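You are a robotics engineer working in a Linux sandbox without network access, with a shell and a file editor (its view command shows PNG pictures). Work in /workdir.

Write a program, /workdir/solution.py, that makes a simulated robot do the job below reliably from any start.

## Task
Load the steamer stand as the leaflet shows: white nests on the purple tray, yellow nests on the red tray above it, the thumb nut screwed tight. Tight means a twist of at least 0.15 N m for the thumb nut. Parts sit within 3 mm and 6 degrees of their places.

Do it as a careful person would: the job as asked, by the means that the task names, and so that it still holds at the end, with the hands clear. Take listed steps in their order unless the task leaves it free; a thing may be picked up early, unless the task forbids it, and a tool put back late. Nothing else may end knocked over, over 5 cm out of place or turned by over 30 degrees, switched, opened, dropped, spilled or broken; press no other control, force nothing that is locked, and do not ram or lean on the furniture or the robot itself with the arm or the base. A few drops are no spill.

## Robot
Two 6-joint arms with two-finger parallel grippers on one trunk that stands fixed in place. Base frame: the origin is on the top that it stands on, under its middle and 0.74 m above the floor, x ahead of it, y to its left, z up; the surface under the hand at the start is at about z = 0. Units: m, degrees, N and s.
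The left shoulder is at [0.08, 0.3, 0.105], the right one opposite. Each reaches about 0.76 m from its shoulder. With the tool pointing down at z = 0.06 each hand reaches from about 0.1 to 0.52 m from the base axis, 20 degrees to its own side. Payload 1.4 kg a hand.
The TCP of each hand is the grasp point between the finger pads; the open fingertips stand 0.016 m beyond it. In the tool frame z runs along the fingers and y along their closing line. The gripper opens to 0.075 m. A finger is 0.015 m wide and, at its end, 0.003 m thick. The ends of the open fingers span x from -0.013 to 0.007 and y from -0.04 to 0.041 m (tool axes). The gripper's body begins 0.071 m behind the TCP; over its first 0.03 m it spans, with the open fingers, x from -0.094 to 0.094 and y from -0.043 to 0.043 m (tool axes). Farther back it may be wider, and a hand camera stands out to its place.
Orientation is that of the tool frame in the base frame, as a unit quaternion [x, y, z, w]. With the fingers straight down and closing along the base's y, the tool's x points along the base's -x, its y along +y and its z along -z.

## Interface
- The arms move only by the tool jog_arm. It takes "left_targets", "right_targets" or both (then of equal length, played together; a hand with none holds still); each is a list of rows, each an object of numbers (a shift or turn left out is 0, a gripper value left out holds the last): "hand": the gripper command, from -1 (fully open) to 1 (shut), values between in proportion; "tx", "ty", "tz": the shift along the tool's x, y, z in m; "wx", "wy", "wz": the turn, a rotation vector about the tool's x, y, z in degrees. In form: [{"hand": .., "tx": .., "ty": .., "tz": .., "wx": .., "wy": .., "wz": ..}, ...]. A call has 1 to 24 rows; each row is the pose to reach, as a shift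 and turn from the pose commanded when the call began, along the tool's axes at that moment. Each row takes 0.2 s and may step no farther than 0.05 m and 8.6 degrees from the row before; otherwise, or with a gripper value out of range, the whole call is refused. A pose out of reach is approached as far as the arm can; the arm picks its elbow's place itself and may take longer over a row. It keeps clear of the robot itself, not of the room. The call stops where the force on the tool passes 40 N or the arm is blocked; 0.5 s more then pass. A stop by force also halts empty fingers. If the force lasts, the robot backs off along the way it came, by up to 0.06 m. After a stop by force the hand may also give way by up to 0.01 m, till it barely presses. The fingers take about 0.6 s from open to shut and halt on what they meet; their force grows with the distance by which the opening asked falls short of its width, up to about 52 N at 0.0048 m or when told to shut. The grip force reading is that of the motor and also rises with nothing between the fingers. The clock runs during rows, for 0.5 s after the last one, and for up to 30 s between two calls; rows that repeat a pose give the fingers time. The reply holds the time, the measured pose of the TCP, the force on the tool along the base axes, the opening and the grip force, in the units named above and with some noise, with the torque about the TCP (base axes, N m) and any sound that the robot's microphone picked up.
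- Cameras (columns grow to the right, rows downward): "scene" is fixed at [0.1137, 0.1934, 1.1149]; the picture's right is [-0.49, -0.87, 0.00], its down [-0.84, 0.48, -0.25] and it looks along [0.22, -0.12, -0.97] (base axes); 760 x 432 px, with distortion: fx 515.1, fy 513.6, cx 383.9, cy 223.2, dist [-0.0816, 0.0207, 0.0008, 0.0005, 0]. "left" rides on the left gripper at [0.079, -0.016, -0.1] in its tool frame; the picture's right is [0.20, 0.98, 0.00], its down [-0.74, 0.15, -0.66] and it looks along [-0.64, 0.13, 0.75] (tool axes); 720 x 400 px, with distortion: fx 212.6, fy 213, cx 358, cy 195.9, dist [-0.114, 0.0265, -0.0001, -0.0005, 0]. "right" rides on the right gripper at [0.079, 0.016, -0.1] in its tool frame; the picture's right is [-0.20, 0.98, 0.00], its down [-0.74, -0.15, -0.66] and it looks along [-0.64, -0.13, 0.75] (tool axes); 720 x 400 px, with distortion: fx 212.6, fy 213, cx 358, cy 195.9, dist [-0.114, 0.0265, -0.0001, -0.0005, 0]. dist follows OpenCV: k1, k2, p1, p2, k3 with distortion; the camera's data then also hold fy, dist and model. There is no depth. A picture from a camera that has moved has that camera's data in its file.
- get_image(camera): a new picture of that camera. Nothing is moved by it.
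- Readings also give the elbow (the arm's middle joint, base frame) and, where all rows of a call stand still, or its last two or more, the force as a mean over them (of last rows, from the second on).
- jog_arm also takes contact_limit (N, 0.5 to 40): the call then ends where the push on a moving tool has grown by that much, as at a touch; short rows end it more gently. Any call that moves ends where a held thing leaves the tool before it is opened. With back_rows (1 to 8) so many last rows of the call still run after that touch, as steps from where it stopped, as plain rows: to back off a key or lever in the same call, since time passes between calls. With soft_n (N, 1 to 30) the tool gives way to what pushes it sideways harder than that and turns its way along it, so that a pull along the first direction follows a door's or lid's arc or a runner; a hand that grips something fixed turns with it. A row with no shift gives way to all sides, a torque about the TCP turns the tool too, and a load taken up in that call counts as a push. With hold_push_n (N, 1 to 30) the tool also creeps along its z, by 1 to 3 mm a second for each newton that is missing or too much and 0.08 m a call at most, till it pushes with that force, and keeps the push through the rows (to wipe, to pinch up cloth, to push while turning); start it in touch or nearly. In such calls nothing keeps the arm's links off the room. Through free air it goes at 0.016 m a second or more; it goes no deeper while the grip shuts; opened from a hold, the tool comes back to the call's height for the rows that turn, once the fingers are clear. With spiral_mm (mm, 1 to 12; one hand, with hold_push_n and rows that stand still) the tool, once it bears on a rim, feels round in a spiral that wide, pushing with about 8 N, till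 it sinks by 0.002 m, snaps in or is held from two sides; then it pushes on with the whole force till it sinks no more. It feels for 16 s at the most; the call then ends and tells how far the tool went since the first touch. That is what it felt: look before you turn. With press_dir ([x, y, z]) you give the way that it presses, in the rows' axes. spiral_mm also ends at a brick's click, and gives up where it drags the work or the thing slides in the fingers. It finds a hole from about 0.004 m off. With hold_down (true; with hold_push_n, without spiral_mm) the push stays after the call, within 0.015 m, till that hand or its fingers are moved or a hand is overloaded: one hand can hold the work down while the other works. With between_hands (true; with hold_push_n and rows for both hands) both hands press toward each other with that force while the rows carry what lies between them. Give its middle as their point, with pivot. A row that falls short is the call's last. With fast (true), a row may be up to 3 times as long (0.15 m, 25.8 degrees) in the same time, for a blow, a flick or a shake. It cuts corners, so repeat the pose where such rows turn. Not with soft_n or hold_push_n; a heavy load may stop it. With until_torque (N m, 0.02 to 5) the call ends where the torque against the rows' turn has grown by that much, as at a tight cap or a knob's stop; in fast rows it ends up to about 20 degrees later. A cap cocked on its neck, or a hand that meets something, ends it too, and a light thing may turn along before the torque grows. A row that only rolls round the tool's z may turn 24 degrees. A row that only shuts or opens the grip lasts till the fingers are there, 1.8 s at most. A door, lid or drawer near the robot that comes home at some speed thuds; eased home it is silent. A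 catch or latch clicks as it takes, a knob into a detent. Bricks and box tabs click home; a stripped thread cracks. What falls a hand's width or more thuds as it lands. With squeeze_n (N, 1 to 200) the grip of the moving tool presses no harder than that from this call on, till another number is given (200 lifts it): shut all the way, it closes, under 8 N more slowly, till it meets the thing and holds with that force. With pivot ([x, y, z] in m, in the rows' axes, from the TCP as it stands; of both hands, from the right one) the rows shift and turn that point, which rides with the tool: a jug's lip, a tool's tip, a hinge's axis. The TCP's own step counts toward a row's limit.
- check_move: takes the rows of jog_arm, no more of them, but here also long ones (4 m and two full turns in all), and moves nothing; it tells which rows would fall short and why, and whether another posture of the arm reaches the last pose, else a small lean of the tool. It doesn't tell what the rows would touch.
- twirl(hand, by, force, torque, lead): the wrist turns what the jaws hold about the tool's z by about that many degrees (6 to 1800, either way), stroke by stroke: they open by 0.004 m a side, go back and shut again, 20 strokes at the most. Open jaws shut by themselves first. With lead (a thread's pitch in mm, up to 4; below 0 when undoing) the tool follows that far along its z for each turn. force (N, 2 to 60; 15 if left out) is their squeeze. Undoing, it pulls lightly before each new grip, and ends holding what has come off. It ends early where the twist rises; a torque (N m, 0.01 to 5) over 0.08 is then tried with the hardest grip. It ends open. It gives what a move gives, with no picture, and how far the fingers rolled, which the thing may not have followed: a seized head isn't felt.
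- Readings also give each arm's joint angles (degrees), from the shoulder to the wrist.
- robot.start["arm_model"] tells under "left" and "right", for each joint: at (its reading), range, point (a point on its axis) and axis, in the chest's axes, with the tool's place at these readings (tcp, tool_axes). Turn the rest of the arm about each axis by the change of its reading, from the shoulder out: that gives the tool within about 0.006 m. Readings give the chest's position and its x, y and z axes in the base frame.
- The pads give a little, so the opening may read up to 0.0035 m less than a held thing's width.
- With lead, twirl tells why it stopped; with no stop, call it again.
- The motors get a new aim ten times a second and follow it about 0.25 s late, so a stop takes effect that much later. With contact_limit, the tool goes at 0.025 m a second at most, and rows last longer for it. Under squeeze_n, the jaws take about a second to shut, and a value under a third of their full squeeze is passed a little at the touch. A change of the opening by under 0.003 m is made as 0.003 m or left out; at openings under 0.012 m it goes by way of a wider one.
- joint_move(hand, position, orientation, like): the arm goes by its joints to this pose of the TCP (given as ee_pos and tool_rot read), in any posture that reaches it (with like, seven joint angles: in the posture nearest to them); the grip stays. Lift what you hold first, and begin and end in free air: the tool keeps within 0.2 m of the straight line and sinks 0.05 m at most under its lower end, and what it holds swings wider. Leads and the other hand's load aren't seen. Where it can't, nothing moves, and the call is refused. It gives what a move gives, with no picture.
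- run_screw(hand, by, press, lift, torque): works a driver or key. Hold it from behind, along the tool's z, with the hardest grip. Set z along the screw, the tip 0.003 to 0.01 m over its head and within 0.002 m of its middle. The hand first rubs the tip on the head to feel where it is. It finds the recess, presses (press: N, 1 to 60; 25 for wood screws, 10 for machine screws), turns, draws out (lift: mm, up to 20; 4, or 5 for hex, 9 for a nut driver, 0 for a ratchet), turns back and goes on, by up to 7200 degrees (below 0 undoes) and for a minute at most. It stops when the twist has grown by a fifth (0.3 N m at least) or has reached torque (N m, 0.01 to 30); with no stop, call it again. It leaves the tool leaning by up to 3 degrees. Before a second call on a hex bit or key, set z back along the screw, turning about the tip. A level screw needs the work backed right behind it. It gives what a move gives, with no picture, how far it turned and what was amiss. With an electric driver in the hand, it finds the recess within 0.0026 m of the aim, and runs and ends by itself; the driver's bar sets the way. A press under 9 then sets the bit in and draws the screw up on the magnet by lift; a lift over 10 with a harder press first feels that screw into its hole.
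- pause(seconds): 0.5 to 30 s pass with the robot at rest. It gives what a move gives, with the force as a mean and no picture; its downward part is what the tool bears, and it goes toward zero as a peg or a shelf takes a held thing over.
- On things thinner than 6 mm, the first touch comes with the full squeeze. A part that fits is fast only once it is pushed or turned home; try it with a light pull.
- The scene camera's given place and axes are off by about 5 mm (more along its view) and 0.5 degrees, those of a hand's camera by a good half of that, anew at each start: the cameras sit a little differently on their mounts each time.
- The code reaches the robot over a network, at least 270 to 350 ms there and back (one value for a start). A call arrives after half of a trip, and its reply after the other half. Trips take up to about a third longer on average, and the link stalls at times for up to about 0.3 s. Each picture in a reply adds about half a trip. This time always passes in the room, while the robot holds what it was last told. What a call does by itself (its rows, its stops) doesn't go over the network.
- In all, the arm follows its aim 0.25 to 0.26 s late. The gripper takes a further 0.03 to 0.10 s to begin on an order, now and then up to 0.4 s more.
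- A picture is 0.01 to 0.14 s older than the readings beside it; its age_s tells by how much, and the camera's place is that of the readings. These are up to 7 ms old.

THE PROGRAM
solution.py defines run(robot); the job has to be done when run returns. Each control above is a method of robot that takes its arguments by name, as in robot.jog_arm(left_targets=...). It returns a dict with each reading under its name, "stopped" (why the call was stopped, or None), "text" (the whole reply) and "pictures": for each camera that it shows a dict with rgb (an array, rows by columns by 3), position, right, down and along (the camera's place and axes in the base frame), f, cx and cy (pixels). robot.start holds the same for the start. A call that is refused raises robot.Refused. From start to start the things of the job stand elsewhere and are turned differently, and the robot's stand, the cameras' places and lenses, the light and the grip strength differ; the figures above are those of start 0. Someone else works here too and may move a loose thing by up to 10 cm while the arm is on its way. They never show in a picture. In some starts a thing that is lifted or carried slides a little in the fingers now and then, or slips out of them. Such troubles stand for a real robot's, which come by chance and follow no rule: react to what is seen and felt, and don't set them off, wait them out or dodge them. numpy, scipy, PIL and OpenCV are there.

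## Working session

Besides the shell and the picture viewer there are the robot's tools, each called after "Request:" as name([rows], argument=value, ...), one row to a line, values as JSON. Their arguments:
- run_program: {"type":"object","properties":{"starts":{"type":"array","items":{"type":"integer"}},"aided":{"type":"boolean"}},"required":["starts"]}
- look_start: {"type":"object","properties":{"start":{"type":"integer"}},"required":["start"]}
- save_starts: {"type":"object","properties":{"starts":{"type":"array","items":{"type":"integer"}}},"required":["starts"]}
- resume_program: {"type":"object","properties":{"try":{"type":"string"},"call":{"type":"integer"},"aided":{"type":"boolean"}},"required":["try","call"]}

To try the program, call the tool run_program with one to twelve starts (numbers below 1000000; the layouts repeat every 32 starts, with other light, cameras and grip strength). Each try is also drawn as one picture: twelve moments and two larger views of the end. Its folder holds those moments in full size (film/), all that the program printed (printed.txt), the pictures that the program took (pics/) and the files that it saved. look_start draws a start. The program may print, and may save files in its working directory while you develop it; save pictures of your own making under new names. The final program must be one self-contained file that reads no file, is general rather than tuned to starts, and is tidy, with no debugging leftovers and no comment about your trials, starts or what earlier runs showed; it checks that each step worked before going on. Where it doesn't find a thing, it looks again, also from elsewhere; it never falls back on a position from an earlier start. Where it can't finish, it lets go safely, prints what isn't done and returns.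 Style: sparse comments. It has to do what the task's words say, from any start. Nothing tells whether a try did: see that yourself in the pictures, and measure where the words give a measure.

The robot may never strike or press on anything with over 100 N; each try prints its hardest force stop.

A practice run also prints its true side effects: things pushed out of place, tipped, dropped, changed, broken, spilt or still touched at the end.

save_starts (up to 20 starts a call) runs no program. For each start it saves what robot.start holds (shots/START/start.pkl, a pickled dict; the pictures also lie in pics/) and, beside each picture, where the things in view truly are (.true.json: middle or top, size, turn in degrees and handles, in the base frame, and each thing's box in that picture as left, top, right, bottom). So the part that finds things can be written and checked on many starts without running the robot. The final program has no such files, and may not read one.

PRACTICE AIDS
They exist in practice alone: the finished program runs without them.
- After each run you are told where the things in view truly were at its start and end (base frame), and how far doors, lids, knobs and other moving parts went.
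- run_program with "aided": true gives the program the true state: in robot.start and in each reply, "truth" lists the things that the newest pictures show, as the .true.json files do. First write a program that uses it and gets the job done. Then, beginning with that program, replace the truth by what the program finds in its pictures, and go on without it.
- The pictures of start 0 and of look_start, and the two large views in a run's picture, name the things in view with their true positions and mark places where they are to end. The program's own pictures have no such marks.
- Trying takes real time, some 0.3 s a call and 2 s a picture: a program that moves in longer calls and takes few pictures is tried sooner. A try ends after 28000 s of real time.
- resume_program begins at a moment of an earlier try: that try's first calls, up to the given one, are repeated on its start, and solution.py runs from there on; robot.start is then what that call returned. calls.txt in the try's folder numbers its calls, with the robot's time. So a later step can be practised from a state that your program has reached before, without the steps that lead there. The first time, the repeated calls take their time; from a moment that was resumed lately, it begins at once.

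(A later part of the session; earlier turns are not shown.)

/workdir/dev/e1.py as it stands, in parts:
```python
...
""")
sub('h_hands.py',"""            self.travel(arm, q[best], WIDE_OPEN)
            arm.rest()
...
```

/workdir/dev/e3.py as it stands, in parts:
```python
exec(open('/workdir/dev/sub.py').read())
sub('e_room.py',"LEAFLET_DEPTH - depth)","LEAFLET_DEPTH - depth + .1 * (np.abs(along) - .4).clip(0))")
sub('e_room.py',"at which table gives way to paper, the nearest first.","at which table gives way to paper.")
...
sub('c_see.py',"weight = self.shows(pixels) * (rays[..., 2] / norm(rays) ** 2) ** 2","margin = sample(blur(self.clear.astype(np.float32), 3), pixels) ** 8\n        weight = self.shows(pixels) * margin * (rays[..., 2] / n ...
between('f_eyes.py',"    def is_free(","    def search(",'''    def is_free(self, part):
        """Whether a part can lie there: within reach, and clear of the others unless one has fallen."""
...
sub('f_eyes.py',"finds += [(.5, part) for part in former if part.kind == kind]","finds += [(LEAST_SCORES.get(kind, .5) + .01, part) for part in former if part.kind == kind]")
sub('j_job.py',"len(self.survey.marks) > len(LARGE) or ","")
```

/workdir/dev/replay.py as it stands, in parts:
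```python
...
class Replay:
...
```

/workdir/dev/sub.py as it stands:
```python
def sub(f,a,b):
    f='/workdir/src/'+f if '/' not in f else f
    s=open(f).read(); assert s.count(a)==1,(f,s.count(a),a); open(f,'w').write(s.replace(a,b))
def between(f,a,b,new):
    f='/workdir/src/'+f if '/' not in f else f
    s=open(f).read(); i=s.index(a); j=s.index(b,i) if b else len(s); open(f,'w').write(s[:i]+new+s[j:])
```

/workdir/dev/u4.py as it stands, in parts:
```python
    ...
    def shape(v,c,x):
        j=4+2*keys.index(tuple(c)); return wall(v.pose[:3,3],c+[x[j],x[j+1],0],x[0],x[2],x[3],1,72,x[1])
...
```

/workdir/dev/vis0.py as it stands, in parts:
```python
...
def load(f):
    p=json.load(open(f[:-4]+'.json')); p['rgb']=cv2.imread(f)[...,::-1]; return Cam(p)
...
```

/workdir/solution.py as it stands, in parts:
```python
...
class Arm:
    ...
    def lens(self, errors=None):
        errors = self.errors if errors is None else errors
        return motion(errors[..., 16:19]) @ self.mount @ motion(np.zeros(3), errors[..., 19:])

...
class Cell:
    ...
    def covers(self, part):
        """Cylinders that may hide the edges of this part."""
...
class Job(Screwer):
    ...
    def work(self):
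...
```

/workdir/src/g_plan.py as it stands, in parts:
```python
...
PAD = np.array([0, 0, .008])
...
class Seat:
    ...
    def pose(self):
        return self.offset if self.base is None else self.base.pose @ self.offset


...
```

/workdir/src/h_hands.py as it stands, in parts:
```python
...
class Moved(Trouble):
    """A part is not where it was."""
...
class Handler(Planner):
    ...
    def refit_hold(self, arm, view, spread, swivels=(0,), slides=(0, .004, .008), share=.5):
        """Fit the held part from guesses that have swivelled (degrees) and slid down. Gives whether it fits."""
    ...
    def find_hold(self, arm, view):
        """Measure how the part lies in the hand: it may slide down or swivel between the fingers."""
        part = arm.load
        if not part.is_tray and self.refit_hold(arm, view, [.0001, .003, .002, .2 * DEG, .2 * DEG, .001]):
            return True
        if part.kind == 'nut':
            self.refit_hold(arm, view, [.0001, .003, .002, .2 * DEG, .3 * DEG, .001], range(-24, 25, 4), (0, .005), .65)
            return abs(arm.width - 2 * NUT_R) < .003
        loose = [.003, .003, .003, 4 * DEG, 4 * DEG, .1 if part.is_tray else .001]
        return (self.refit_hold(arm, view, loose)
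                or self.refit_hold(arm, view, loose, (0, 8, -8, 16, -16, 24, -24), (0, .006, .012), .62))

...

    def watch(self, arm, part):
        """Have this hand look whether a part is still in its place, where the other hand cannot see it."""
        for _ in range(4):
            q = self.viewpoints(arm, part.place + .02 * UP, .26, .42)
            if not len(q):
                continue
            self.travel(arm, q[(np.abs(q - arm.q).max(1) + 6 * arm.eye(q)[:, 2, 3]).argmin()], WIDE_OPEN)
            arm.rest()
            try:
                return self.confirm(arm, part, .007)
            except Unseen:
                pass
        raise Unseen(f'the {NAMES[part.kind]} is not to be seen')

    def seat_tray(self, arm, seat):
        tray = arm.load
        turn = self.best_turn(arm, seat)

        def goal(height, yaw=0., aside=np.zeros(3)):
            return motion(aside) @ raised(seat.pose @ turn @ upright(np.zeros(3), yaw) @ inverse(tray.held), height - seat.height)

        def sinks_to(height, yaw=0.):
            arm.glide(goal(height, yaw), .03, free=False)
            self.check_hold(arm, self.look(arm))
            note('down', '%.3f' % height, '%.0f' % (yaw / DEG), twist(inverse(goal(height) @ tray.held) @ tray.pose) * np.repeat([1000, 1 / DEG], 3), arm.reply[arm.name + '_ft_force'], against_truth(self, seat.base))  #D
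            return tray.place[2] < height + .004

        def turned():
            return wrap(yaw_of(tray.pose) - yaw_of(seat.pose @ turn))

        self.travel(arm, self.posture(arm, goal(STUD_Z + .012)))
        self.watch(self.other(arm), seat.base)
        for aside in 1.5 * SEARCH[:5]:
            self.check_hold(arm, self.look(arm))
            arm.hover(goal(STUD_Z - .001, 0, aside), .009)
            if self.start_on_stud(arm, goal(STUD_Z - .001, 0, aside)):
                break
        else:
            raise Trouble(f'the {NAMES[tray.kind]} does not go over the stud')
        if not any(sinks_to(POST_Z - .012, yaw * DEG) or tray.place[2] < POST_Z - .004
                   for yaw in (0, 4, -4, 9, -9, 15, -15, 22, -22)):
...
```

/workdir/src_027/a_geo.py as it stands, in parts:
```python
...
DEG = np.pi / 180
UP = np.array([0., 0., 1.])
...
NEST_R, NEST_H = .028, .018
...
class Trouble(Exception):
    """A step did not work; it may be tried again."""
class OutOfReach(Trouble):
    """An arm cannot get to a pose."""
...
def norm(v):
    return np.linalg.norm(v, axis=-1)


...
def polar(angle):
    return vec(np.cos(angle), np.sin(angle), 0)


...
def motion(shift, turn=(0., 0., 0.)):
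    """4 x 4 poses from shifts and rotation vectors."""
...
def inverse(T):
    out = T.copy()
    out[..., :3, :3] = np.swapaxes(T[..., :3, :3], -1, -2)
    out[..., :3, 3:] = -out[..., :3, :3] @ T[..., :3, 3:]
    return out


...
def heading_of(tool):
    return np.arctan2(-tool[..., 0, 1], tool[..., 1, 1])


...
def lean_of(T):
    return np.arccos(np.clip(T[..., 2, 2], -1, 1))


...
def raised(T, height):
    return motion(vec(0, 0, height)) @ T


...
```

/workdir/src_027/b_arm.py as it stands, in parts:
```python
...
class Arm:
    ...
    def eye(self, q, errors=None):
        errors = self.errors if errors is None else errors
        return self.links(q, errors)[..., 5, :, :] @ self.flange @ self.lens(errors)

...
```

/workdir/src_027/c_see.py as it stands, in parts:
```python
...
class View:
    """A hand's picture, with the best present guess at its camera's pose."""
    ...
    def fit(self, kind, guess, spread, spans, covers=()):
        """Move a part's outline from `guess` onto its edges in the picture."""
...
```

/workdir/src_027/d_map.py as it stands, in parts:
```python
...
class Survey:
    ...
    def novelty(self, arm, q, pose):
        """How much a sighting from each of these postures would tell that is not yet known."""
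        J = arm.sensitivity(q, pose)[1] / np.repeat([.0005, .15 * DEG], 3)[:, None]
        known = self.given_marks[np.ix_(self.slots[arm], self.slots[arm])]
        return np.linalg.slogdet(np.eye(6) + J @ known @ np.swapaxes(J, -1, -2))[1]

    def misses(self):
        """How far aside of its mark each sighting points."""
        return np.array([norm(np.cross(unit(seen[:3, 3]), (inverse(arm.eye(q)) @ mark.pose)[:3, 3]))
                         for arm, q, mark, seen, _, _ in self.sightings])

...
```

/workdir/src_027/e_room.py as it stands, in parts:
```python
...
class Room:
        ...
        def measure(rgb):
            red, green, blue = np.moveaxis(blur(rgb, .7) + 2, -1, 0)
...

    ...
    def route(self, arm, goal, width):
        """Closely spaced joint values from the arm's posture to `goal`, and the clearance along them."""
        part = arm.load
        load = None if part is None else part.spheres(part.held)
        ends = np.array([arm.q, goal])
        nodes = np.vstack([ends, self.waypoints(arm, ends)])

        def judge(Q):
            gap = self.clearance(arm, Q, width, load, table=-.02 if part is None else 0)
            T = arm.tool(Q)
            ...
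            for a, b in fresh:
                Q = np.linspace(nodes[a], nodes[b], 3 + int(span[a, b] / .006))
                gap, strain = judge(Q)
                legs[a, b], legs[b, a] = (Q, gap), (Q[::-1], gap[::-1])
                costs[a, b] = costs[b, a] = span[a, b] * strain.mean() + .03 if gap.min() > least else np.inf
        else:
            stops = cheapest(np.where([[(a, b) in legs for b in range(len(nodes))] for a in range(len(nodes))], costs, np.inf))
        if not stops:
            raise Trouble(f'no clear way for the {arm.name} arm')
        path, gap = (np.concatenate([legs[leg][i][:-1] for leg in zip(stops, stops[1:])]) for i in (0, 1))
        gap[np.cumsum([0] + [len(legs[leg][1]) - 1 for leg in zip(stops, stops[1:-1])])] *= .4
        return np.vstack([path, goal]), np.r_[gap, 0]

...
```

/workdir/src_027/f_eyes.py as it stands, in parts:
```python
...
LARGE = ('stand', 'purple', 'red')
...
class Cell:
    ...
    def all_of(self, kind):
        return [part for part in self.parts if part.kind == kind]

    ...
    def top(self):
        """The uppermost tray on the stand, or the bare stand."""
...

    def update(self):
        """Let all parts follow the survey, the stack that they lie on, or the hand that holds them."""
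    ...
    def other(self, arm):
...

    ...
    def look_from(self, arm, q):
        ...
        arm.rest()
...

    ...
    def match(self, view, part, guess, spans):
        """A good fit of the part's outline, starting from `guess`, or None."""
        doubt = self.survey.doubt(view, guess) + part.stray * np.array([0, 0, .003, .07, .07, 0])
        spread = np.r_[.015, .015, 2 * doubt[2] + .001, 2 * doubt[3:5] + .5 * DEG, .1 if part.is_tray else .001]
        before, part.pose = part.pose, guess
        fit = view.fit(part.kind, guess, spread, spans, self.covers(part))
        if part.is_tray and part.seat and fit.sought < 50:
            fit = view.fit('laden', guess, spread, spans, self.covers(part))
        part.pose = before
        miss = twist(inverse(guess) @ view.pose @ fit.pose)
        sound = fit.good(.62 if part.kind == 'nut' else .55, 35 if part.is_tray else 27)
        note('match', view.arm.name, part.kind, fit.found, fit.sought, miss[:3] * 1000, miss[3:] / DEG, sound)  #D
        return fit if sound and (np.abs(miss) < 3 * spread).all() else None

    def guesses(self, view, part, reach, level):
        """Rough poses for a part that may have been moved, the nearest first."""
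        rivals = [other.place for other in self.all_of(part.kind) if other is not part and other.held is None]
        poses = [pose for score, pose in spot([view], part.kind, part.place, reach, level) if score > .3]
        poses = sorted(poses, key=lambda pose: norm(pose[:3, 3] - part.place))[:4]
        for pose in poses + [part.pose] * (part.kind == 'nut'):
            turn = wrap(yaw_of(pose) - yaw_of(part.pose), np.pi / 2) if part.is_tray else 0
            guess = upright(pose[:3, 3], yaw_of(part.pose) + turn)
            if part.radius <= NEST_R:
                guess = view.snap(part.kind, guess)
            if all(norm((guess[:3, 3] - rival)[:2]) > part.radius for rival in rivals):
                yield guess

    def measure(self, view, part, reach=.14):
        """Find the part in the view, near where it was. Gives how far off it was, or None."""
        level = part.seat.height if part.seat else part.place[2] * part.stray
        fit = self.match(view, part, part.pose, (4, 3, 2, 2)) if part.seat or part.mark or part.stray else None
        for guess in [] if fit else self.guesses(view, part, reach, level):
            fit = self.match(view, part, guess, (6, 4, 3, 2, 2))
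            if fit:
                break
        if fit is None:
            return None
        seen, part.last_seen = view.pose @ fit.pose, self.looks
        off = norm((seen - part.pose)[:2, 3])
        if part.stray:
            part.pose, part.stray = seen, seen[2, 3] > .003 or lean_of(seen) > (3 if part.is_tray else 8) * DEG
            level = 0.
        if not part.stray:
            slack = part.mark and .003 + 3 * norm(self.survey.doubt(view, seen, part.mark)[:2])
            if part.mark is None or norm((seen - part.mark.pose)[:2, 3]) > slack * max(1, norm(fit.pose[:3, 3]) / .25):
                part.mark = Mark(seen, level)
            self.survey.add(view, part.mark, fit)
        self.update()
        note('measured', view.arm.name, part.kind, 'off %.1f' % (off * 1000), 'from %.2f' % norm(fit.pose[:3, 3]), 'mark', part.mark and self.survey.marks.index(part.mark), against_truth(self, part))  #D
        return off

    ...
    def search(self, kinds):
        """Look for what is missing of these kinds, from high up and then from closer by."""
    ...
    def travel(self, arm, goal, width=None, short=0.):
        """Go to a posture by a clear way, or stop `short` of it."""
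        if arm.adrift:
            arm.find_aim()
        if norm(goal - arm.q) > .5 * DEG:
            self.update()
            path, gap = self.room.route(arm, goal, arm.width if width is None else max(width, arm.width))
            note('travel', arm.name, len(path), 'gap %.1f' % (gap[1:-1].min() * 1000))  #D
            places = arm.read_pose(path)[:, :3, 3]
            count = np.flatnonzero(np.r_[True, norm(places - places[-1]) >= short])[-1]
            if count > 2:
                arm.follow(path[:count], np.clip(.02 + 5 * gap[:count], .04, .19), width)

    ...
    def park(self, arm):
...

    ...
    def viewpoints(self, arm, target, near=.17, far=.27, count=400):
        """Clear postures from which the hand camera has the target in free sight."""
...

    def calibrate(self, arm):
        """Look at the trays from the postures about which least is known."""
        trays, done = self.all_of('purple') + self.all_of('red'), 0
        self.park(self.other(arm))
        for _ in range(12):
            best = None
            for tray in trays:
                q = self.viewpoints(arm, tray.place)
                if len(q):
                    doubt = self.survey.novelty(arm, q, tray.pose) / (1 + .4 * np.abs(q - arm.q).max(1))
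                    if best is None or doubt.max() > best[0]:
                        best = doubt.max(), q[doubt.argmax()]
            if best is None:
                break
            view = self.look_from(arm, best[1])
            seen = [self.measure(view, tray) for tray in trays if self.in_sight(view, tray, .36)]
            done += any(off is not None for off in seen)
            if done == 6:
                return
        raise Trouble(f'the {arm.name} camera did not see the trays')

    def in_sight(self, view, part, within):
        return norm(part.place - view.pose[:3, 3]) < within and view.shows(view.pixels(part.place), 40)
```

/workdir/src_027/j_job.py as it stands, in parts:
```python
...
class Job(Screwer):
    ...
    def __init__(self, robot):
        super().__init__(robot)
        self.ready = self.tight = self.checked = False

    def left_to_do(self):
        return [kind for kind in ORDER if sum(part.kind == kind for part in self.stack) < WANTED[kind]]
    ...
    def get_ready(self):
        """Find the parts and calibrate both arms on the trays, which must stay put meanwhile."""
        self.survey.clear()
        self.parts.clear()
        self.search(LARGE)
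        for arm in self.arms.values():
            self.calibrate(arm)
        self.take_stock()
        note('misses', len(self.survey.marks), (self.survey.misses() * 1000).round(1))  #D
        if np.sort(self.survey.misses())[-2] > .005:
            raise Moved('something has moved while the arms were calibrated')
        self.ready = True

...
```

View /workdir/dev/m1.png

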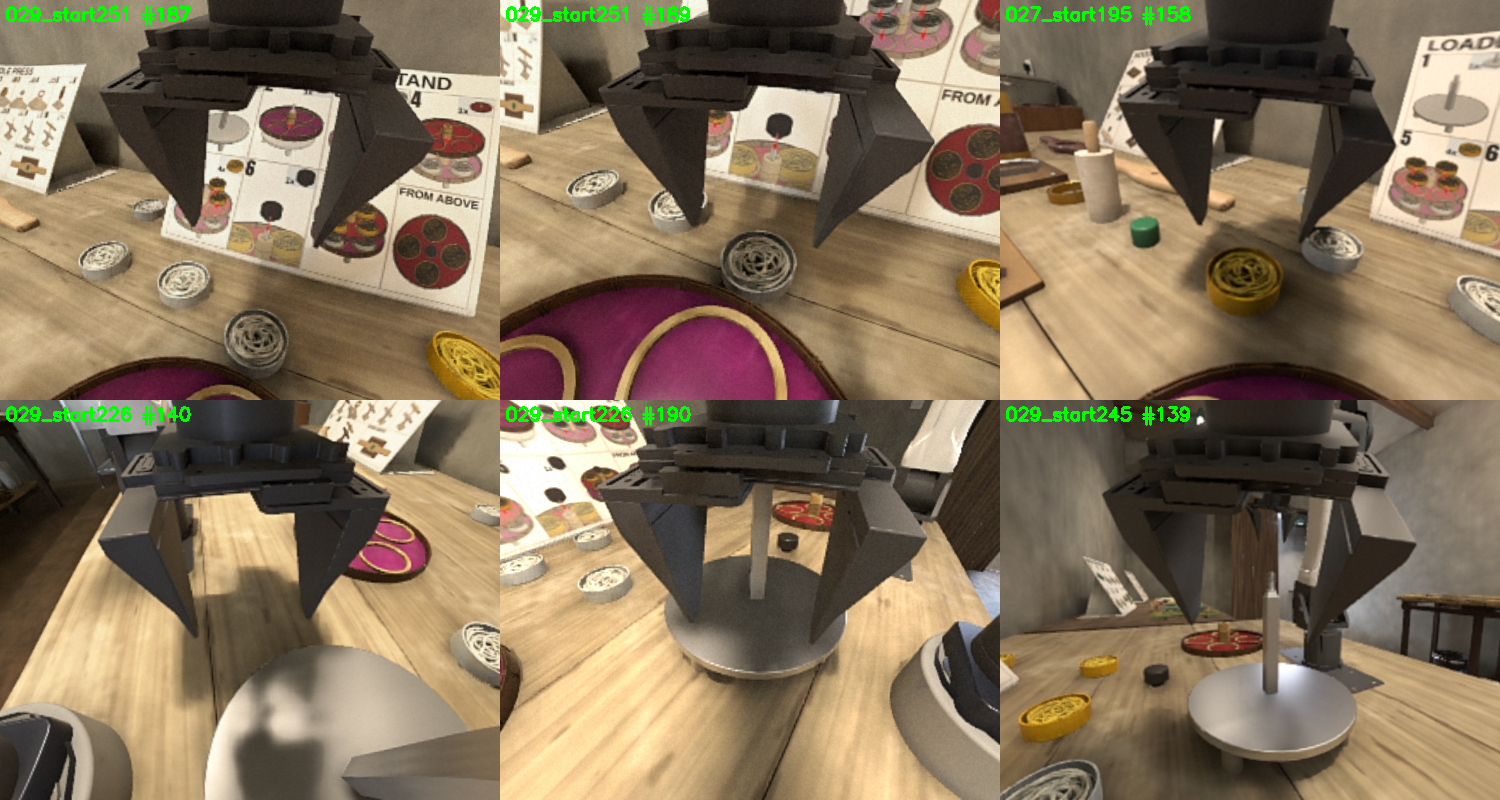

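```bash
cd /workdir && cat > /tmp/e.py <<'E'
exec(open('/workdir/dev/sub.py').read())
# matching
sub('f_eyes.py',"return fit if sound and (np.abs(miss) < 3 * spread).all() else None","return fit if sound and (np.abs(miss) < 3 * spread + [0, 0, .001, 2 * DEG, 2 * DEG, 0]).all() else None")
sub('f_eyes.py',"for pose in poses + [part.pose] * (part.kind == 'nut'):","for pose in poses + [part.pose] * (part.radius <= NEST_R):")
# routes
sub('e_room.py','''        """Closely spaced joint values from the arm's posture to `goal`, and the clearance along them."""''','''        """Closely spaced joint values from the arm's posture to `goal` and the clearance along them, or None."""''')
sub('e_room.py','''            raise Trouble(f'no clear way for the {arm.name} arm')
''','''            return None
''')
sub('f_eyes.py','''            path, gap = self.room.route(arm, goal, arm.width if width is None else max(width, arm.width))
''','''            route = self.room.route(arm, goal, max(width or 0, arm.width))
            if route is None:
                self.mishaps.append((arm, goal))
                raise OutOfReach(f'there is no clear way for the {arm.name} arm')
            path, gap = route
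''')
# watch
between('h_hands.py','    def watch(','    def seat_tray(','')
sub('h_hands.py','''        self.watch(self.other(arm), seat.base)
''','''        if (self.watch(self.other(arm), seat.base) or 0) > .007:
            raise Moved('the stand has moved')
''')
between('f_eyes.py','    def calibrate(','    def in_sight(','''    def watch(self, arm, part):
        """Look at a part from low down and afar. Gives how far off it was, or None if there is no such view."""
        for _ in range(4):
            q = self.viewpoints(arm, part.place + .02 * UP, .26, .42)
            if not len(q):
                continue
            try:
                view = self.look_from(arm, q[(np.abs(q - arm.q).max(1) + 6 * arm.eye(q)[:, 2, 3]).argmin()])
            except OutOfReach:
                continue
            if (off := self.measure(view, part)) is not None:
                return off

    def calibrate(self, arm):
        """Look at the trays from the postures about which least is known, then at the stand, which both arms see."""
        trays, done = self.all_of('purple') + self.all_of('red'), 0
        self.park(self.other(arm))
        for _ in range(12):
            best = None
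            for tray in trays:
                q = self.viewpoints(arm, tray.place)
                if len(q):
                    doubt = self.survey.novelty(arm, q, tray.pose) / (1 + .4 * np.abs(q - arm.q).max(1))
                    if best is None or doubt.max() > best[0]:
                        best = doubt.max(), q[doubt.argmax()]
            if best is None:
                break
            view = self.look_from(arm, best[1])
            seen = [self.measure(view, tray) for tray in trays if self.in_sight(view, tray, .36)]
            done += any(off is not None for off in seen)
            if done == 6:
                self.watch(arm, self.top())
                return
        raise Trouble(f'the {arm.name} camera did not see the trays')

''')
sub('j_job.py','''        if np.sort(self.survey.misses())[-2] > .005:
            raise''','''        self.calibrations += 1
        faults = len(self.survey.marks) - len(LARGE) + (self.survey.misses() > .005).sum()
        if faults > self.calibrations // 3:
            raise''')
sub('j_job.py','''        self.ready = self.tight = self.checked = False
''','''        self.ready = self.tight = self.checked = False
        self.calibrations = 0
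''')
# hold of a nest
sub('h_hands.py','''        part = arm.load
        if not part.is_tray and self.refit_hold(arm, view, [.0001, .003, .002, .2 * DEG, .2 * DEG, .001]):
            return True
''','''        part, before = arm.load, arm.hold
        if not part.is_tray and self.refit_hold(arm, view, [.0001, .003, .002, .2 * DEG, .2 * DEG, .001]):
            if part.kind != 'nut' and (inverse(before) @ arm.hold)[2, 3] > -.0015:
                # Seen from above, a nest's height is doubtful: only a clear slide downward counts.
                arm.hold = before
                self.update()
                self.refit_hold(arm, view, [.0001, .003, .00005, .2 * DEG, .2 * DEG, .001], slides=[0])
            return True
''')
E
python /tmp/e.py; python dev/build.py dev; grep -n "slipped\|TROUBLE\|held TRUE\|chosen" runs/029_start246/notes.txt | cut -c1-170 | sed -n 1,30p;  grep -n "on stud" -B3 runs/029_start251/notes.txt | cut -c1-170 | tail -22
```

```text
170: 281.9 #130 chosen nut left tilt 0 cost 0.0 [0.16 0.11 0.  ] -> [0.4  0.32 0.  ]
185: 314.8 #142    held TRUE [0.157, 0.106, 0.012] err [-3.28  1.48 -0.11] yaw 82/-60 tilt 0 lean 0.1 pad [ 0.07  0.04 15.35]
187: 317.4 #144    held TRUE [0.158, 0.103, 0.046] err [-2.7   1.78  0.12] yaw 82/-60 tilt 0 lean 0.3 pad [ 0.05 -0.04 15.35]
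190: 323.7 #146    held TRUE [0.408, 0.309, 0.052] err [-8.69  8.89 -0.64] yaw 147/5 tilt 0 lean 0.5 pad [ 0.02  0.   15.38]
196: 332.1 #151 chosen purple left tilt 40 cost 4.3 [ 0.28  0.44 -0.  ] -> [0.29 0.15 0.03]
211: 352.9 #161 chosen purple left tilt 40 cost 4.3 [0.28 0.44 0.  ] -> [0.29 0.15 0.03]
224: 373.2 #172 TROUBLE the left arm stopped: stopped in row 5 (left hand): the held thing left the tool; the commanded pose is now the measured one ['    ~~~~~~~~~~~^^^^
279: 456.5 #215 chosen purple left tilt 40 cost 4.5 [0.27 0.43 0.  ] -> [0.29 0.15 0.03]
295: 486.4 #226 chosen purple left tilt 40 cost 4.5 [0.27 0.43 0.  ] -> [0.29 0.15 0.03]
309: 506.2 #237    held TRUE [0.28, 0.428, 0.06] err [-13.54   4.62   0.54] yaw 10/11 tilt 0 lean 0.1 pad [-0.11  0.13 42.44]
315: 527.5 #244    held TRUE [0.296, 0.139, 0.183] err [-4.95  6.54  0.32] yaw -83/-81 tilt 1 lean 0.5 pad [-0.05  0.26 42.43]
322: 539.1 #251    held TRUE [0.298, 0.137, 0.166] err [-4.08  7.28 -0.28] yaw -83/-81 tilt 2 lean 1.6 pad [-0.07  0.26 42.42]
325: 542.3 #253    held TRUE [0.297, 0.14, 0.141] err [-4.44  6.22  0.58] yaw -82/-80 tilt 0 lean 0.2 pad [-0.03  0.22 42.45]
328: 545.9 #255    held TRUE [0.298, 0.139, 0.138] err [-5.44  6.17 -0.37] yaw -76/-75 tilt 0 lean 0.5 pad [ 0.08  0.18 42.48]
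331: 550.4 #257    held TRUE [0.298, 0.139, 0.133] err [-5.41  6.12  0.94] yaw -88/-86 tilt 0 lean 0.3 pad [ 0.11  0.26 42.41]
334: 553.7 #259    held TRUE [0.298, 0.139, 0.095] err [-5.65  6.15  0.26] yaw -82/-81 tilt 1 lean 0.3 pad [ 0.09  0.38 42.41]
337: 557.1 #261    held TRUE [0.297, 0.139, 0.058] err [-4.07  6.86  0.01] yaw -82/-80 tilt 0 lean 0.2 pad [ 0.09  0.28 42.42]
343: 562.0 #264 chosen white left tilt 0 cost 0.1 [0.44 0.24 0.  ] -> [0.35 0.15 0.04]
353: 582.2 #270 chosen white left tilt 5 cost 0.5 [0.49 0.42 0.  ] -> [0.3  0.09 0.04]
370: 609.4 #285    held TRUE [0.508, 0.412, 0.009] err [-12.57   9.73   0.14] yaw 163/90 tilt 0 lean 0.1 pad [ 1.45  0.37 17.49]
372: 612.0 #287    held TRUE [0.508, 0.412, 0.045] err [-12.78  10.73   0.38] yaw 163/90 tilt 0 lean 0.2 pad [ 1.45  0.25 17.42]
378: 623.8 #292    held TRUE [0.306, 0.079, 0.076] err [-3.55  6.56  0.64] yaw 33/-41 tilt 0 lean 0.4 pad [ 1.48  0.4  18.01]
382: 626.3 #294    held TRUE [0.307, 0.08, 0.058] err [-3.2   6.07  0.05] yaw 33/-40 tilt 2 lean 2.1 pad [ 1.49  0.48 17.92]
390: 632.6 #298 chosen white left tilt -5 cost 1.1 [0.39 0.23 0.  ] -> [0.28 0.2  0.04]
405: 651.0 #309    held TRUE [0.396, 0.218, 0.009] err [-7.42  7.96  0.02] yaw -79/40 tilt 0 lean 0.1 pad [ 1.32  0.13 15.65]
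407: 653.5 #311    held TRUE [0.398, 0.219, 0.044] err [-8.4   8.38  4.29] yaw -77/40 tilt 18 lean 0.2 pad [ 1.28  0.08 11.54]
413: 659.6 #315    held TRUE [0.289, 0.196, 0.073] err [-7.23  5.47  4.08] yaw -68/50 tilt 18 lean 0.1 pad [ 1.27 -0.1  11.57]
417: 662.2 #317    held TRUE [0.293, 0.198, 0.056] err [-6.95  4.23  3.94] yaw -68/49 tilt 19 lean 3.2 pad [ 1.27  0.22 11.37]
424: 673.7 #323    held TRUE [0.294, 0.196, 0.055] err [-6.14  6.02 -0.67] yaw -69/49 tilt 3 lean 3.0 pad [ 1.38  0.5  16.07]
436: 686.5 #331 chosen white left tilt -5 cost 1.2 [0.49 0.32 0.  ] -> [0.35 0.16 0.04]
221- 375.8 #168    held TRUE [0.268, 0.005, 0.164] err [8.56 0.69 0.72] yaw -101/-11 tilt 1 lean 1.0 pad [-0.46  0.47 41.3 ]
222: 375.8 #168 on stud [-0.12  0.57 -6.8 ] [-0.3, 0.7, -0.5]
--
499- 764.7 #363    settle [ 1.76  2.6   0.    0.25  0.04 -0.31]
500- 768.8 #366 hold red [215, 215, 216] 261 [-0.01 -0.04 -0.05] [ 0.08 -0.04 -0.02]
501- 768.8 #366    held TRUE [0.268, 0.004, 0.163] err [8.78 1.29 0.87] yaw -100/170 tilt 2 lean 1.8 pad [ 0.61 -0.33 40.89]
502: 768.8 #366 on stud [-0.48 -1.05 -8.26] [-0.3, 0.0, -0.3]
--
708-1010.0 #504    settle [-0.51 -0.81  0.   -0.03 -0.05  0.07]
709-1012.4 #506 hold nut [58, 58, 26] 67 [ 0.    0.06 -0.34] [-0.09 -0.08  0.  ]
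710-1012.4 #506    held TRUE [0.268, 0.005, 0.158] err [ 7.46  1.07 -0.37] yaw -107/55 tilt 0 lean 0.1 pad [ 0.06  0.52 16.26]
711:1012.4 #506 on stud [-0.08 -0.24 -1.13] [-1.8, -2.9, -0.5]
--
720-1021.8 #512    settle [-0.52  0.08  0.   -0.05 -0.15  0.26]
721-1024.2 #514 hold nut [53, 53, 13] 67 [ 0.01 -0.   -0.26] [-0.05 -0.05 -0.  ]
722-1024.2 #514    held TRUE [0.268, 0.005, 0.159] err [ 6.6   1.95 -0.89] yaw -108/54 tilt 1 lean 0.2 pad [ 0.05  0.61 16.22]
723:1024.2 #514 on stud [-0.04 -0.3  -0.7 ] [-0.5, -2.4, 0.1]
--
730-1030.4 #518    settle [ 0.08 -0.59  0.    0.21  0.22 -0.39]
731-1032.8 #520 hold nut [54, 54, 21] 67 [0.   0.09 0.05] [0.06 0.02 0.  ]
732-1032.8 #520    held TRUE [0.268, 0.004, 0.151] err [7.67 0.47 0.28] yaw -106/56 tilt 0 lean 1.5 pad [ 0.02  0.53 15.94]
733:1032.8 #520 on stud [-0.2  -0.32 -7.85] [-1.4, -0.5, -0.3]
```

```bash
cd /workdir && cat > dev/b7.py <<'E'
# true in-hand pose changes between consecutive hold pictures (tool frame from readings)
import glob,re,sys,numpy as np,pickle
from scipy.spatial.transform import Rotation as R
for r in sys.argv[1:]:
  for d in sorted(glob.glob('/workdir/runs/%s_*'%r)):
    st,L=pickle.load(open(d+'/log.pkl','rb')); prev=None
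    for l in open(d+'/notes.txt').read().splitlines():
        m=re.search(r'chosen (\w+) (\w+) tilt (-?\d+)',l)
        if m: kind,arm,tilt=m[1],m[2],int(m[3]); prev=None; on=True
        if 'lowered' in l or 'on stud' in l: on=False
        m=re.search(r'#(\d+) +held TRUE \[(.*?)\] err \[(.*?)\].* tilt (\d+) lean (\S+) pad \[(.*?)\]',l)
        if m and on:
            n=int(m[1]); pic=L[n-1][2]['pictures'][arm]; c=np.array(eval(m[2])); A=np.array([pic['right'],pic['down'],pic['along']])
            loc=A@(c-pic['position'])*1000; cur=(loc,int(m[4]),float(m[5]),np.array(m[6].split(),float),A,n)
            if prev is not None and (abs(cur[1]-cur[2])>4.5 or cur[1]>6 or np.linalg.norm(cur[3]-prev[3])>2.5):
                print(d[-12:],kind,'tilt',tilt,'#%d-%d'%(prev[5],n),'true tilt',prev[1],cur[1],'est lean',cur[2],'pad',prev[3],cur[3],'err',m[3])
            prev=cur
E
python dev/b7.py 026 027 029 | cut -c1-220
```

```text
026_start110 white tilt -5 #253-255 true tilt 5 7 est lean 2.5 pad [ 1.33 -2.05 14.94] [ 1.48 -2.13 14.54] err -3.21 -7.89  0.42
026_start120 white tilt 50 #295-297 true tilt 2 2 est lean 0.8 pad [-1.88 -0.9  17.15] [-2.07  2.02 17.72] err   3.1  -19.19  -0.71
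026_start150 white tilt -5 #234-239 true tilt 0 1 est lean 0.3 pad [ 0.7   0.36 14.19] [ 0.72  0.16 20.34] err -5.37  5.59  1.15
/026_start23 nut tilt -15 #443-448 true tilt 2 9 est lean 2.0 pad [-0.72  0.15 15.46] [-0.77 -0.16 12.96] err 4.5  5.66 1.38
s/026_start4 yellow tilt 30 #360-364 true tilt 0 2 est lean 0.7 pad [-1.31  1.   16.01] [-1.43  0.47 20.8 ] err  0.61 -2.28 -0.69
s/026_start4 nut tilt 45 #608-612 true tilt 1 7 est lean 0.7 pad [-2.52  3.25 17.66] [-2.55 -0.5  16.88] err -1.19 -2.07 -2.05
s/026_start4 nut tilt 45 #612-614 true tilt 7 8 est lean 0.4 pad [-2.55 -0.5  16.88] [-2.61  1.03 16.89] err  0.06 -1.9  -2.48
s/026_start4 nut tilt 45 #614-617 true tilt 8 7 est lean 0.6 pad [-2.61  1.03 16.89] [-2.62 -0.74 16.94] err -2.92 -0.71 -2.99
027_start192 yellow tilt 35 #512-516 true tilt 1 2 est lean 0.4 pad [ 0.23  0.52 14.51] [ 2.000e-02 -2.100e-01  2.237e+01] err -11.35  -1.04  -0.68
027_start201 white tilt 50 #290-294 true tilt 0 0 est lean 3.4 pad [-1.4  -1.05 15.55] [-11.77  -0.38  18.21] err   9.15 -13.29  -2.95
027_start201 yellow tilt 15 #456-458 true tilt 0 1 est lean 0.2 pad [ 0.06 -1.01 15.38] [ 0.04 -0.82 19.82] err  5.09 -6.52 -0.75
027_start204 purple tilt 35 #192-198 true tilt 0 0 est lean 0.4 pad [-0.09  0.45 41.39] [-0.32  0.59 47.2 ] err 0.35 2.   0.77
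027_start212 white tilt 35 #259-261 true tilt 0 0 est lean 3.8 pad [-0.73  0.14 14.82] [-2.94  0.04 16.75] err   7.82 -13.95  -2.63
029_start226 purple tilt 40 #669-677 true tilt 0 8 est lean 7.2 pad [-0.69 -0.8  43.04] [-0.69 -0.82 43.  ] err -7.74 30.44  0.96
029_start240 red tilt 15 #315-321 true tilt 0 1 est lean 1.2 pad [-0.06  0.17 42.18] [-0.22  0.68 52.35] err -5.51 -4.1   0.47
029_start240 yellow tilt -30 #435-437 true tilt 0 1 est lean 0.6 pad [ 9.38 -0.03 16.77] [ 9.56  0.36 13.81] err -12.2  -13.82   2.17
029_start241 yellow tilt 20 #340-344 true tilt 1 1 est lean 0.4 pad [-0.1   0.05 14.16] [-0.15  0.04 23.91] err -12.99   3.72  -0.67
029_start246 white tilt -5 #309-311 true tilt 0 18 est lean 0.2 pad [ 1.32  0.13 15.65] [ 1.28  0.08 11.54] err -8.4   8.38  4.29
029_start246 white tilt -5 #311-315 true tilt 18 18 est lean 0.1 pad [ 1.28  0.08 11.54] [ 1.27 -0.1  11.57] err -7.23  5.47  4.08
029_start246 white tilt -5 #315-317 true tilt 18 19 est lean 3.2 pad [ 1.27 -0.1  11.57] [ 1.27  0.22 11.37] err -6.95  4.23  3.94
029_start254 white tilt 10 #282-284 true tilt 0 33 est lean 30.5 pad [-0.92  0.95 15.15] [ 0.33  1.27 16.36] err   1.48 -10.45   0.54
```

```bash
cd /workdir && mkdir -p dev/holds && cat > dev/h1.py <<'E'
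import sys,os; sys.path.insert(0,'/workdir/dev')
os.environ['OMP_NUM_THREADS']='1'
from replay import *
cv2.setNumThreads(1)
for run in sys.argv[1:]:
    ns={'__name__':'sol'}; exec(compile(open(f'/workdir/runs/{run}/solution.py').read(),'sol','exec'),ns); ns['checkpoint']=lambda *a:None
    out=[]; H=ns['Handler']; old=H.find_hold; oldpick=H.pick; state={'n':0}
    def fh(self,arm,view):
        p=arm.load; d={k:v for k,v in view.__dict__.items() if k not in('arm','rgb')}; n=len(ns['DEV']['log'])
        rec=dict(n=n,carry=state['n'],kind=p.kind,view=d,gains=arm.gains.copy(),png=ns['DEV']['log'][-1][2]['pictures'][arm.name]['rgb'],hold=arm.hold.copy(),lens=arm.lens(),covers=self.covers(p),true=ns['true_of'](p.kind,p.place),caller=sys._getframe(2).f_code.co_name,width=arm.width)
        ok=old(self,arm,view); rec['after']=arm.hold.copy(); rec['ok']=ok; rec['view']['clear']=np.packbits(d['clear']); out.append(rec); return ok
    def pk(self,*a): state['n']+=1; return oldpick(self,*a)
    H.find_hold=fh; H.pick=pk
    job=ns['Job'](ns['Spy'](Replay(run,10**6)))
    try: job.work()
    except Done: pass
    pickle.dump(out,open(f'/workdir/dev/holds/{run}.pkl','wb')); print(run,len(out),job.robot.inner.n,len(job.robot.inner.log),flush=True)
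E
R=$(ls runs | grep "^02[79]_" | grep -v "226\|245"); A=$(echo "$R" | sed -n '1~2p'); B=$(echo "$R" | sed -n '2~2p'); (OMP_NUM_THREADS=1 OPENBLAS_NUM_THREADS=1 python dev/h1.py $A > /tmp/h1a.txt 2>&1 &); OMP_NUM_THREADS=1 OPENBLAS_NUM_THREADS=1 timeout 570 python dev/h1.py $B 2>&1 | grep "^0"; grep "^0" /tmp/h1a.txt
```

```text
027_start193 46 646 646
027_start199 45 594 594
027_start201 50 652 652
027_start204 48 624 624
027_start210 48 640 640
027_start223 47 598 598
029_start237 46 613 613
029_start241 44 573 573
029_start248 45 604 604
027_start192 48 696 696
027_start195 52 694 694
027_start200 47 604 604
027_start203 47 586 586
027_start207 47 623 623
027_start212 46 617 617
029_start233 48 643 643
029_start240 55 740 740
```

```bash
cd /workdir && sleep 200; ls dev/holds | wc -l; cat > dev/h2.py <<'E'
exec(open('/workdir/dev/lib.py').read())
cv2.setNumThreads(1)
def records(kinds):
    for f in sorted(glob.glob('/workdir/dev/holds/*.pkl')):
        for r in pickle.load(open(f,'rb')):
            if r['kind'] in kinds:
                v=View.__new__(View); v.__dict__=dict(r['view']); v.rgb=cv2.imdecode(r['png'],1).astype(np.float32)*r['gains']
                v.clear=np.unpackbits(v.clear).reshape(v.rgb.shape[:2]); yield f[-16:-4],r,v
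def hyp(v,r,hold,slide,swivel,spread):
    tool=v.pose@inverse(r['lens']); held=r['lens']@hold
    g=raised(tool@motion(PAD,[0,swivel*DEG,0])@motion(-PAD)@held,-slide)
    return v.fit(r['kind'],g,np.array(spread),(5,3,2,2),r['covers'])
if sys.argv[0].endswith('h2.py'):
  SL=np.arange(.002,.0131,.002); SW=np.r_[-40:-3:4,4:41:4]; out=[]; key=None
  for run,r,v in records(sys.argv[1].split(',')):
    if key!=(run,r['carry']): key=(run,r['carry']); hold=r['hold']; k=0
    f0=hyp(v,r,hold,0,0,[.0001,.003,.00005,.2*DEG,.2*DEG,.001])
    fs=[hyp(v,r,hold,s,0,[.0001,.003,.0005,.2*DEG,.2*DEG,.001]) for s in SL]
    fw=[hyp(v,r,hold,0,s,[.0001,.003,.0001,.2*DEG,.4*DEG,.001]) for s in SW]
    tool=v.pose@inverse(r['lens']); tilt=np.degrees(np.arccos(-tool[2,2]))*np.sign(tool[:3,2]@polar(heading_of(tool)))
    out.append(dict(run=run,n=r['n'],k=k,kind=r['kind'],tilt=tilt,f0=(f0.found,f0.sought),fs=[(f.found,f.sought) for f in fs],fw=[(f.found,f.sought) for f in fw],ttilt=r['true'] and r['true'].get('tilt'),caller=r['caller'],lean=lean_of(v.pose@f0.pose)/DEG)); k+=1
  pickle.dump(out,open('/workdir/dev/h2_%s.pkl'%sys.argv[1],'wb'))
E
export OMP_NUM_THREADS=1 OPENBLAS_NUM_THREADS=1; (python dev/h2.py white,nut &) ; time python dev/h2.py yellow
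```

```text
20
real	0m38.078s
user	0m37.389s
sys	0m0.289s
```

```bash
cd /workdir && sleep 100; ls dev/holds | wc -l; export OMP_NUM_THREADS=1 OPENBLAS_NUM_THREADS=1; (python dev/h2.py white,nut &) ; python dev/h2.py yellow; sleep 25; cat > dev/h3.py <<'E'
import pickle,numpy as np,sys
SL=np.arange(2,13.1,2); SW=np.r_[-40:-3:4,4:41:4]
for f in('white,nut','yellow'):
    O=pickle.load(open('/workdir/dev/h2_%s.pkl'%f,'rb')); print(f,len(O))
    for o in O:
        if o['caller'] in('start_on_stud',): continue
        sh=lambda a:a[0]/max(a[1],40)
        s0=sh(o['f0']); s=[sh(a) for a in o['fs']]; w=[sh(a) for a in o['fw']]
        if max(s+w)>s0+.08 or s0<.45: print(o['run'],o['n'],o['k'],o['kind'],'tilt %.0f'%o['tilt'],'true',o['ttilt'],'lean %.0f'%o['lean'],'same %.2f'%s0,'slide %d %.2f'%(SL[np.argmax(s)],max(s)),'swivel %d %.2f'%(SW[np.argmax(w)],max(w)))
E
python dev/h3.py
```

```text
20
white,nut 351
027_start192 212 0 white tilt 0 true 2 lean 0 same 0.46 slide 2 0.88 swivel 4 0.84
027_start192 216 1 white tilt -0 true 2 lean 0 same 0.35 slide 2 0.72 swivel 4 0.68
027_start192 218 2 white tilt 2 true 4 lean 2 same 0.21 slide 2 0.76 swivel 4 0.68
027_start192 235 0 white tilt 14 true 1 lean 1 same 0.53 slide 2 0.67 swivel 4 0.62
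027_start193 234 2 white tilt 11 true 2 lean 1 same 0.78 slide 4 0.87 swivel 4 0.71
027_start195 342 2 white tilt 11 true 1 lean 2 same 0.78 slide 2 0.86 swivel 4 0.89
027_start195 364 1 white tilt 29 true 0 lean 0 same 0.72 slide 4 0.81 swivel 4 0.80
027_start195 366 2 white tilt 31 true 2 lean 2 same 0.69 slide 4 0.79 swivel 4 0.76
027_start200 208 1 white tilt 16 true 0 lean 0 same 0.82 slide 2 0.89 swivel 4 0.93
027_start200 210 2 white tilt 17 true 2 lean 2 same 0.83 slide 2 0.93 swivel 4 0.91
027_start200 245 2 white tilt 31 true 1 lean 1 same 0.81 slide 2 0.86 swivel 4 0.90
027_start200 468 1 nut tilt 30 true 0 lean 0 same 0.74 slide 2 0.74 swivel -4 0.83
027_start200 470 2 nut tilt 31 true 1 lean 1 same 0.73 slide 2 0.75 swivel -4 0.83
027_start201 215 1 white tilt 30 true 0 lean 0 same 0.77 slide 2 0.82 swivel 4 0.85
027_start201 217 2 white tilt 33 true 3 lean 3 same 0.82 slide 2 0.82 swivel 4 0.91
027_start201 490 2 nut tilt 17 true 2 lean 2 same 0.70 slide 4 0.79 swivel -4 0.74
027_start201 498 4 nut tilt 17 true 2 lean 2 same 0.72 slide 2 0.84 swivel 4 0.97
027_start203 286 1 white tilt 30 true 0 lean 0 same 0.79 slide 2 0.81 swivel 4 0.88
027_start204 278 0 white tilt 15 true 0 lean 0 same 0.50 slide 2 0.63 swivel 4 0.57
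027_start204 312 2 white tilt 48 true 3 lean 3 same 0.64 slide 2 0.75 swivel 4 0.71
027_start210 498 0 nut tilt 30 true 0 lean 0 same 0.77 slide 2 0.74 swivel 4 0.85
027_start223 219 2 white tilt 2 true 2 lean 2 same 0.90 slide 4 0.96 swivel 4 0.99
029_start237 216 1 white tilt 5 true 0 lean 0 same 0.56 slide 2 0.64 swivel 8 0.66
029_start240 228 1 white tilt -11 true 0 lean 0 same 0.91 slide 4 1.00 swivel 4 0.96
029_start240 254 1 white tilt 30 true 1 lean 1 same 0.45 slide 2 0.79 swivel 4 0.78
029_start240 256 2 white tilt 31 true 2 lean 1 same 0.54 slide 2 0.90 swivel 4 0.82
029_start240 288 2 white tilt -4 true 1 lean 1 same 0.87 slide 4 0.97 swivel 4 0.90
029_start241 253 1 white tilt 0 true 0 lean 0 same 0.61 slide 2 0.68 swivel 4 0.80
029_start246 311 0 white tilt -4 true 18 lean 0 same 0.21 slide 2 0.42 swivel -16 0.86
029_start246 315 1 white tilt -4 true 18 lean 0 same 0.22 slide 2 0.68 swivel -16 0.97
029_start246 317 2 white tilt -4 true 19 lean 3 same 0.21 slide 2 0.57 swivel -16 0.99
029_start246 618 1 nut tilt 10 true 1 lean 0 same 0.51 slide 6 0.91 swivel 4 0.79
029_start246 620 2 nut tilt 12 true 3 lean 2 same 0.49 slide 4 0.91 swivel 4 0.82
029_start253 300 1 white tilt 30 true 1 lean 0 same 0.72 slide 2 0.76 swivel 4 0.84
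029_start253 322 1 white tilt 10 true 0 lean 0 same 0.65 slide 6 0.61 swivel 4 0.75
yellow 264
027_start192 439 1 yellow tilt 21 true 1 lean 1 same 0.56 slide 2 0.86 swivel 4 0.85
027_start192 441 2 yellow tilt 22 true 2 lean 1 same 0.31 slide 4 0.94 swivel 4 0.79
027_start192 516 1 yellow tilt 35 true 2 lean 0 same 0.16 slide 6 0.80 swivel -4 0.33
027_start192 518 2 yellow tilt 37 true 1 lean 1 same 0.14 slide 10 0.84 swivel 16 0.31
027_start195 153 1 yellow tilt 25 true 0 lean 0 same 0.79 slide 2 0.86 swivel 4 0.88
027_start195 441 2 yellow tilt 17 true 2 lean 2 same 0.83 slide 2 0.93 swivel 4 0.92
027_start195 467 1 yellow tilt 15 true 0 lean 0 same 0.52 slide 2 0.53 swivel 8 0.60
027_start195 523 2 yellow tilt 31 true 1 lean 1 same 0.69 slide 2 0.77 swivel 4 0.59
027_start199 370 1 yellow tilt 25 true 0 lean 0 same 0.49 slide 2 0.51 swivel 8 0.58
027_start199 434 1 yellow tilt 39 true 1 lean 1 same 0.67 slide 2 0.92 swivel 4 0.73
027_start200 386 0 yellow tilt 30 true 0 lean 0 same 0.88 slide 2 0.89 swivel 4 0.97
027_start201 404 0 yellow tilt 20 true 0 lean 0 same 0.85 slide 6 0.90 swivel 4 0.93
027_start201 408 1 yellow tilt 20 true 0 lean 0 same 0.79 slide 2 0.85 swivel 4 0.88
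027_start201 410 2 yellow tilt 22 true 2 lean 2 same 0.73 slide 2 0.90 swivel 4 0.88
027_start201 438 2 yellow tilt 37 true 3 lean 2 same 0.51 slide 2 0.62 swivel 4 0.61
027_start201 458 0 yellow tilt 15 true 1 lean 0 same 0.04 slide 6 0.90 swivel 20 0.34
027_start201 462 1 yellow tilt 15 true 1 lean 0 same 0.04 slide 8 0.93 swivel 8 0.36
027_start201 464 2 yellow tilt 17 true 3 lean 2 same 0.10 slide 2 0.92 swivel 8 0.38
027_start204 466 2 yellow tilt 31 true 1 lean 1 same 0.47 slide 2 0.59 swivel -4 0.49
027_start210 472 0 yellow tilt 50 true 0 lean 0 same 0.79 slide 2 0.85 swivel -4 0.92
027_start210 476 1 yellow tilt 50 true 0 lean 0 same 0.67 slide 4 0.82 swivel -4 0.85
027_start212 363 2 yellow tilt 11 true 2 lean 1 same 0.80 slide 6 0.87 swivel 4 0.89
027_start223 365 1 yellow tilt -0 true 0 lean 0 same 0.87 slide 4 0.93 swivel 4 0.96
029_start237 385 2 yellow tilt 7 true 2 lean 2 same 0.66 slide 2 0.79 swivel 4 0.76
029_start240 415 1 yellow tilt 31 true 1 lean 1 same 0.88 slide 4 0.97 swivel 4 0.93
029_start240 437 0 yellow tilt -31 true 1 lean 1 same 0.80 slide 2 0.77 swivel 8 0.88
029_start240 450 3 yellow tilt -30 true 4 lean 3 same 0.58 slide 2 0.61 swivel 8 0.72
029_start240 458 4 yellow tilt -30 true 3 lean 3 same 0.46 slide 2 0.41 swivel 8 0.65
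029_start240 466 5 yellow tilt -30 true 4 lean 2 same 0.40 slide 12 0.35 swivel -4 0.56
029_start240 482 7 yellow tilt -30 true 3 lean 3 same 0.37 slide 12 0.41 swivel -20 0.53
029_start240 490 8 yellow tilt -35 true 0 lean 4 same 0.44 slide 2 0.46 swivel 8 0.58
029_start240 557 1 yellow tilt 5 true 1 lean 0 same 0.67 slide 4 0.75 swivel 4 0.68
029_start240 559 2 yellow tilt 7 true 3 lean 3 same 0.59 slide 4 0.68 swivel 4 0.67
029_start241 344 1 yellow tilt 20 true 1 lean 0 same 0.14 slide 10 0.90 swivel 20 0.31
029_start241 346 2 yellow tilt 25 true 4 lean 5 same 0.18 slide 10 0.92 swivel 20 0.31
029_start241 426 2 yellow tilt 8 true 3 lean 3 same 0.81 slide 2 0.91 swivel 4 0.97
029_start248 403 1 yellow tilt 25 true 1 lean 0 same 0.58 slide 2 0.67 swivel 4 0.55
```

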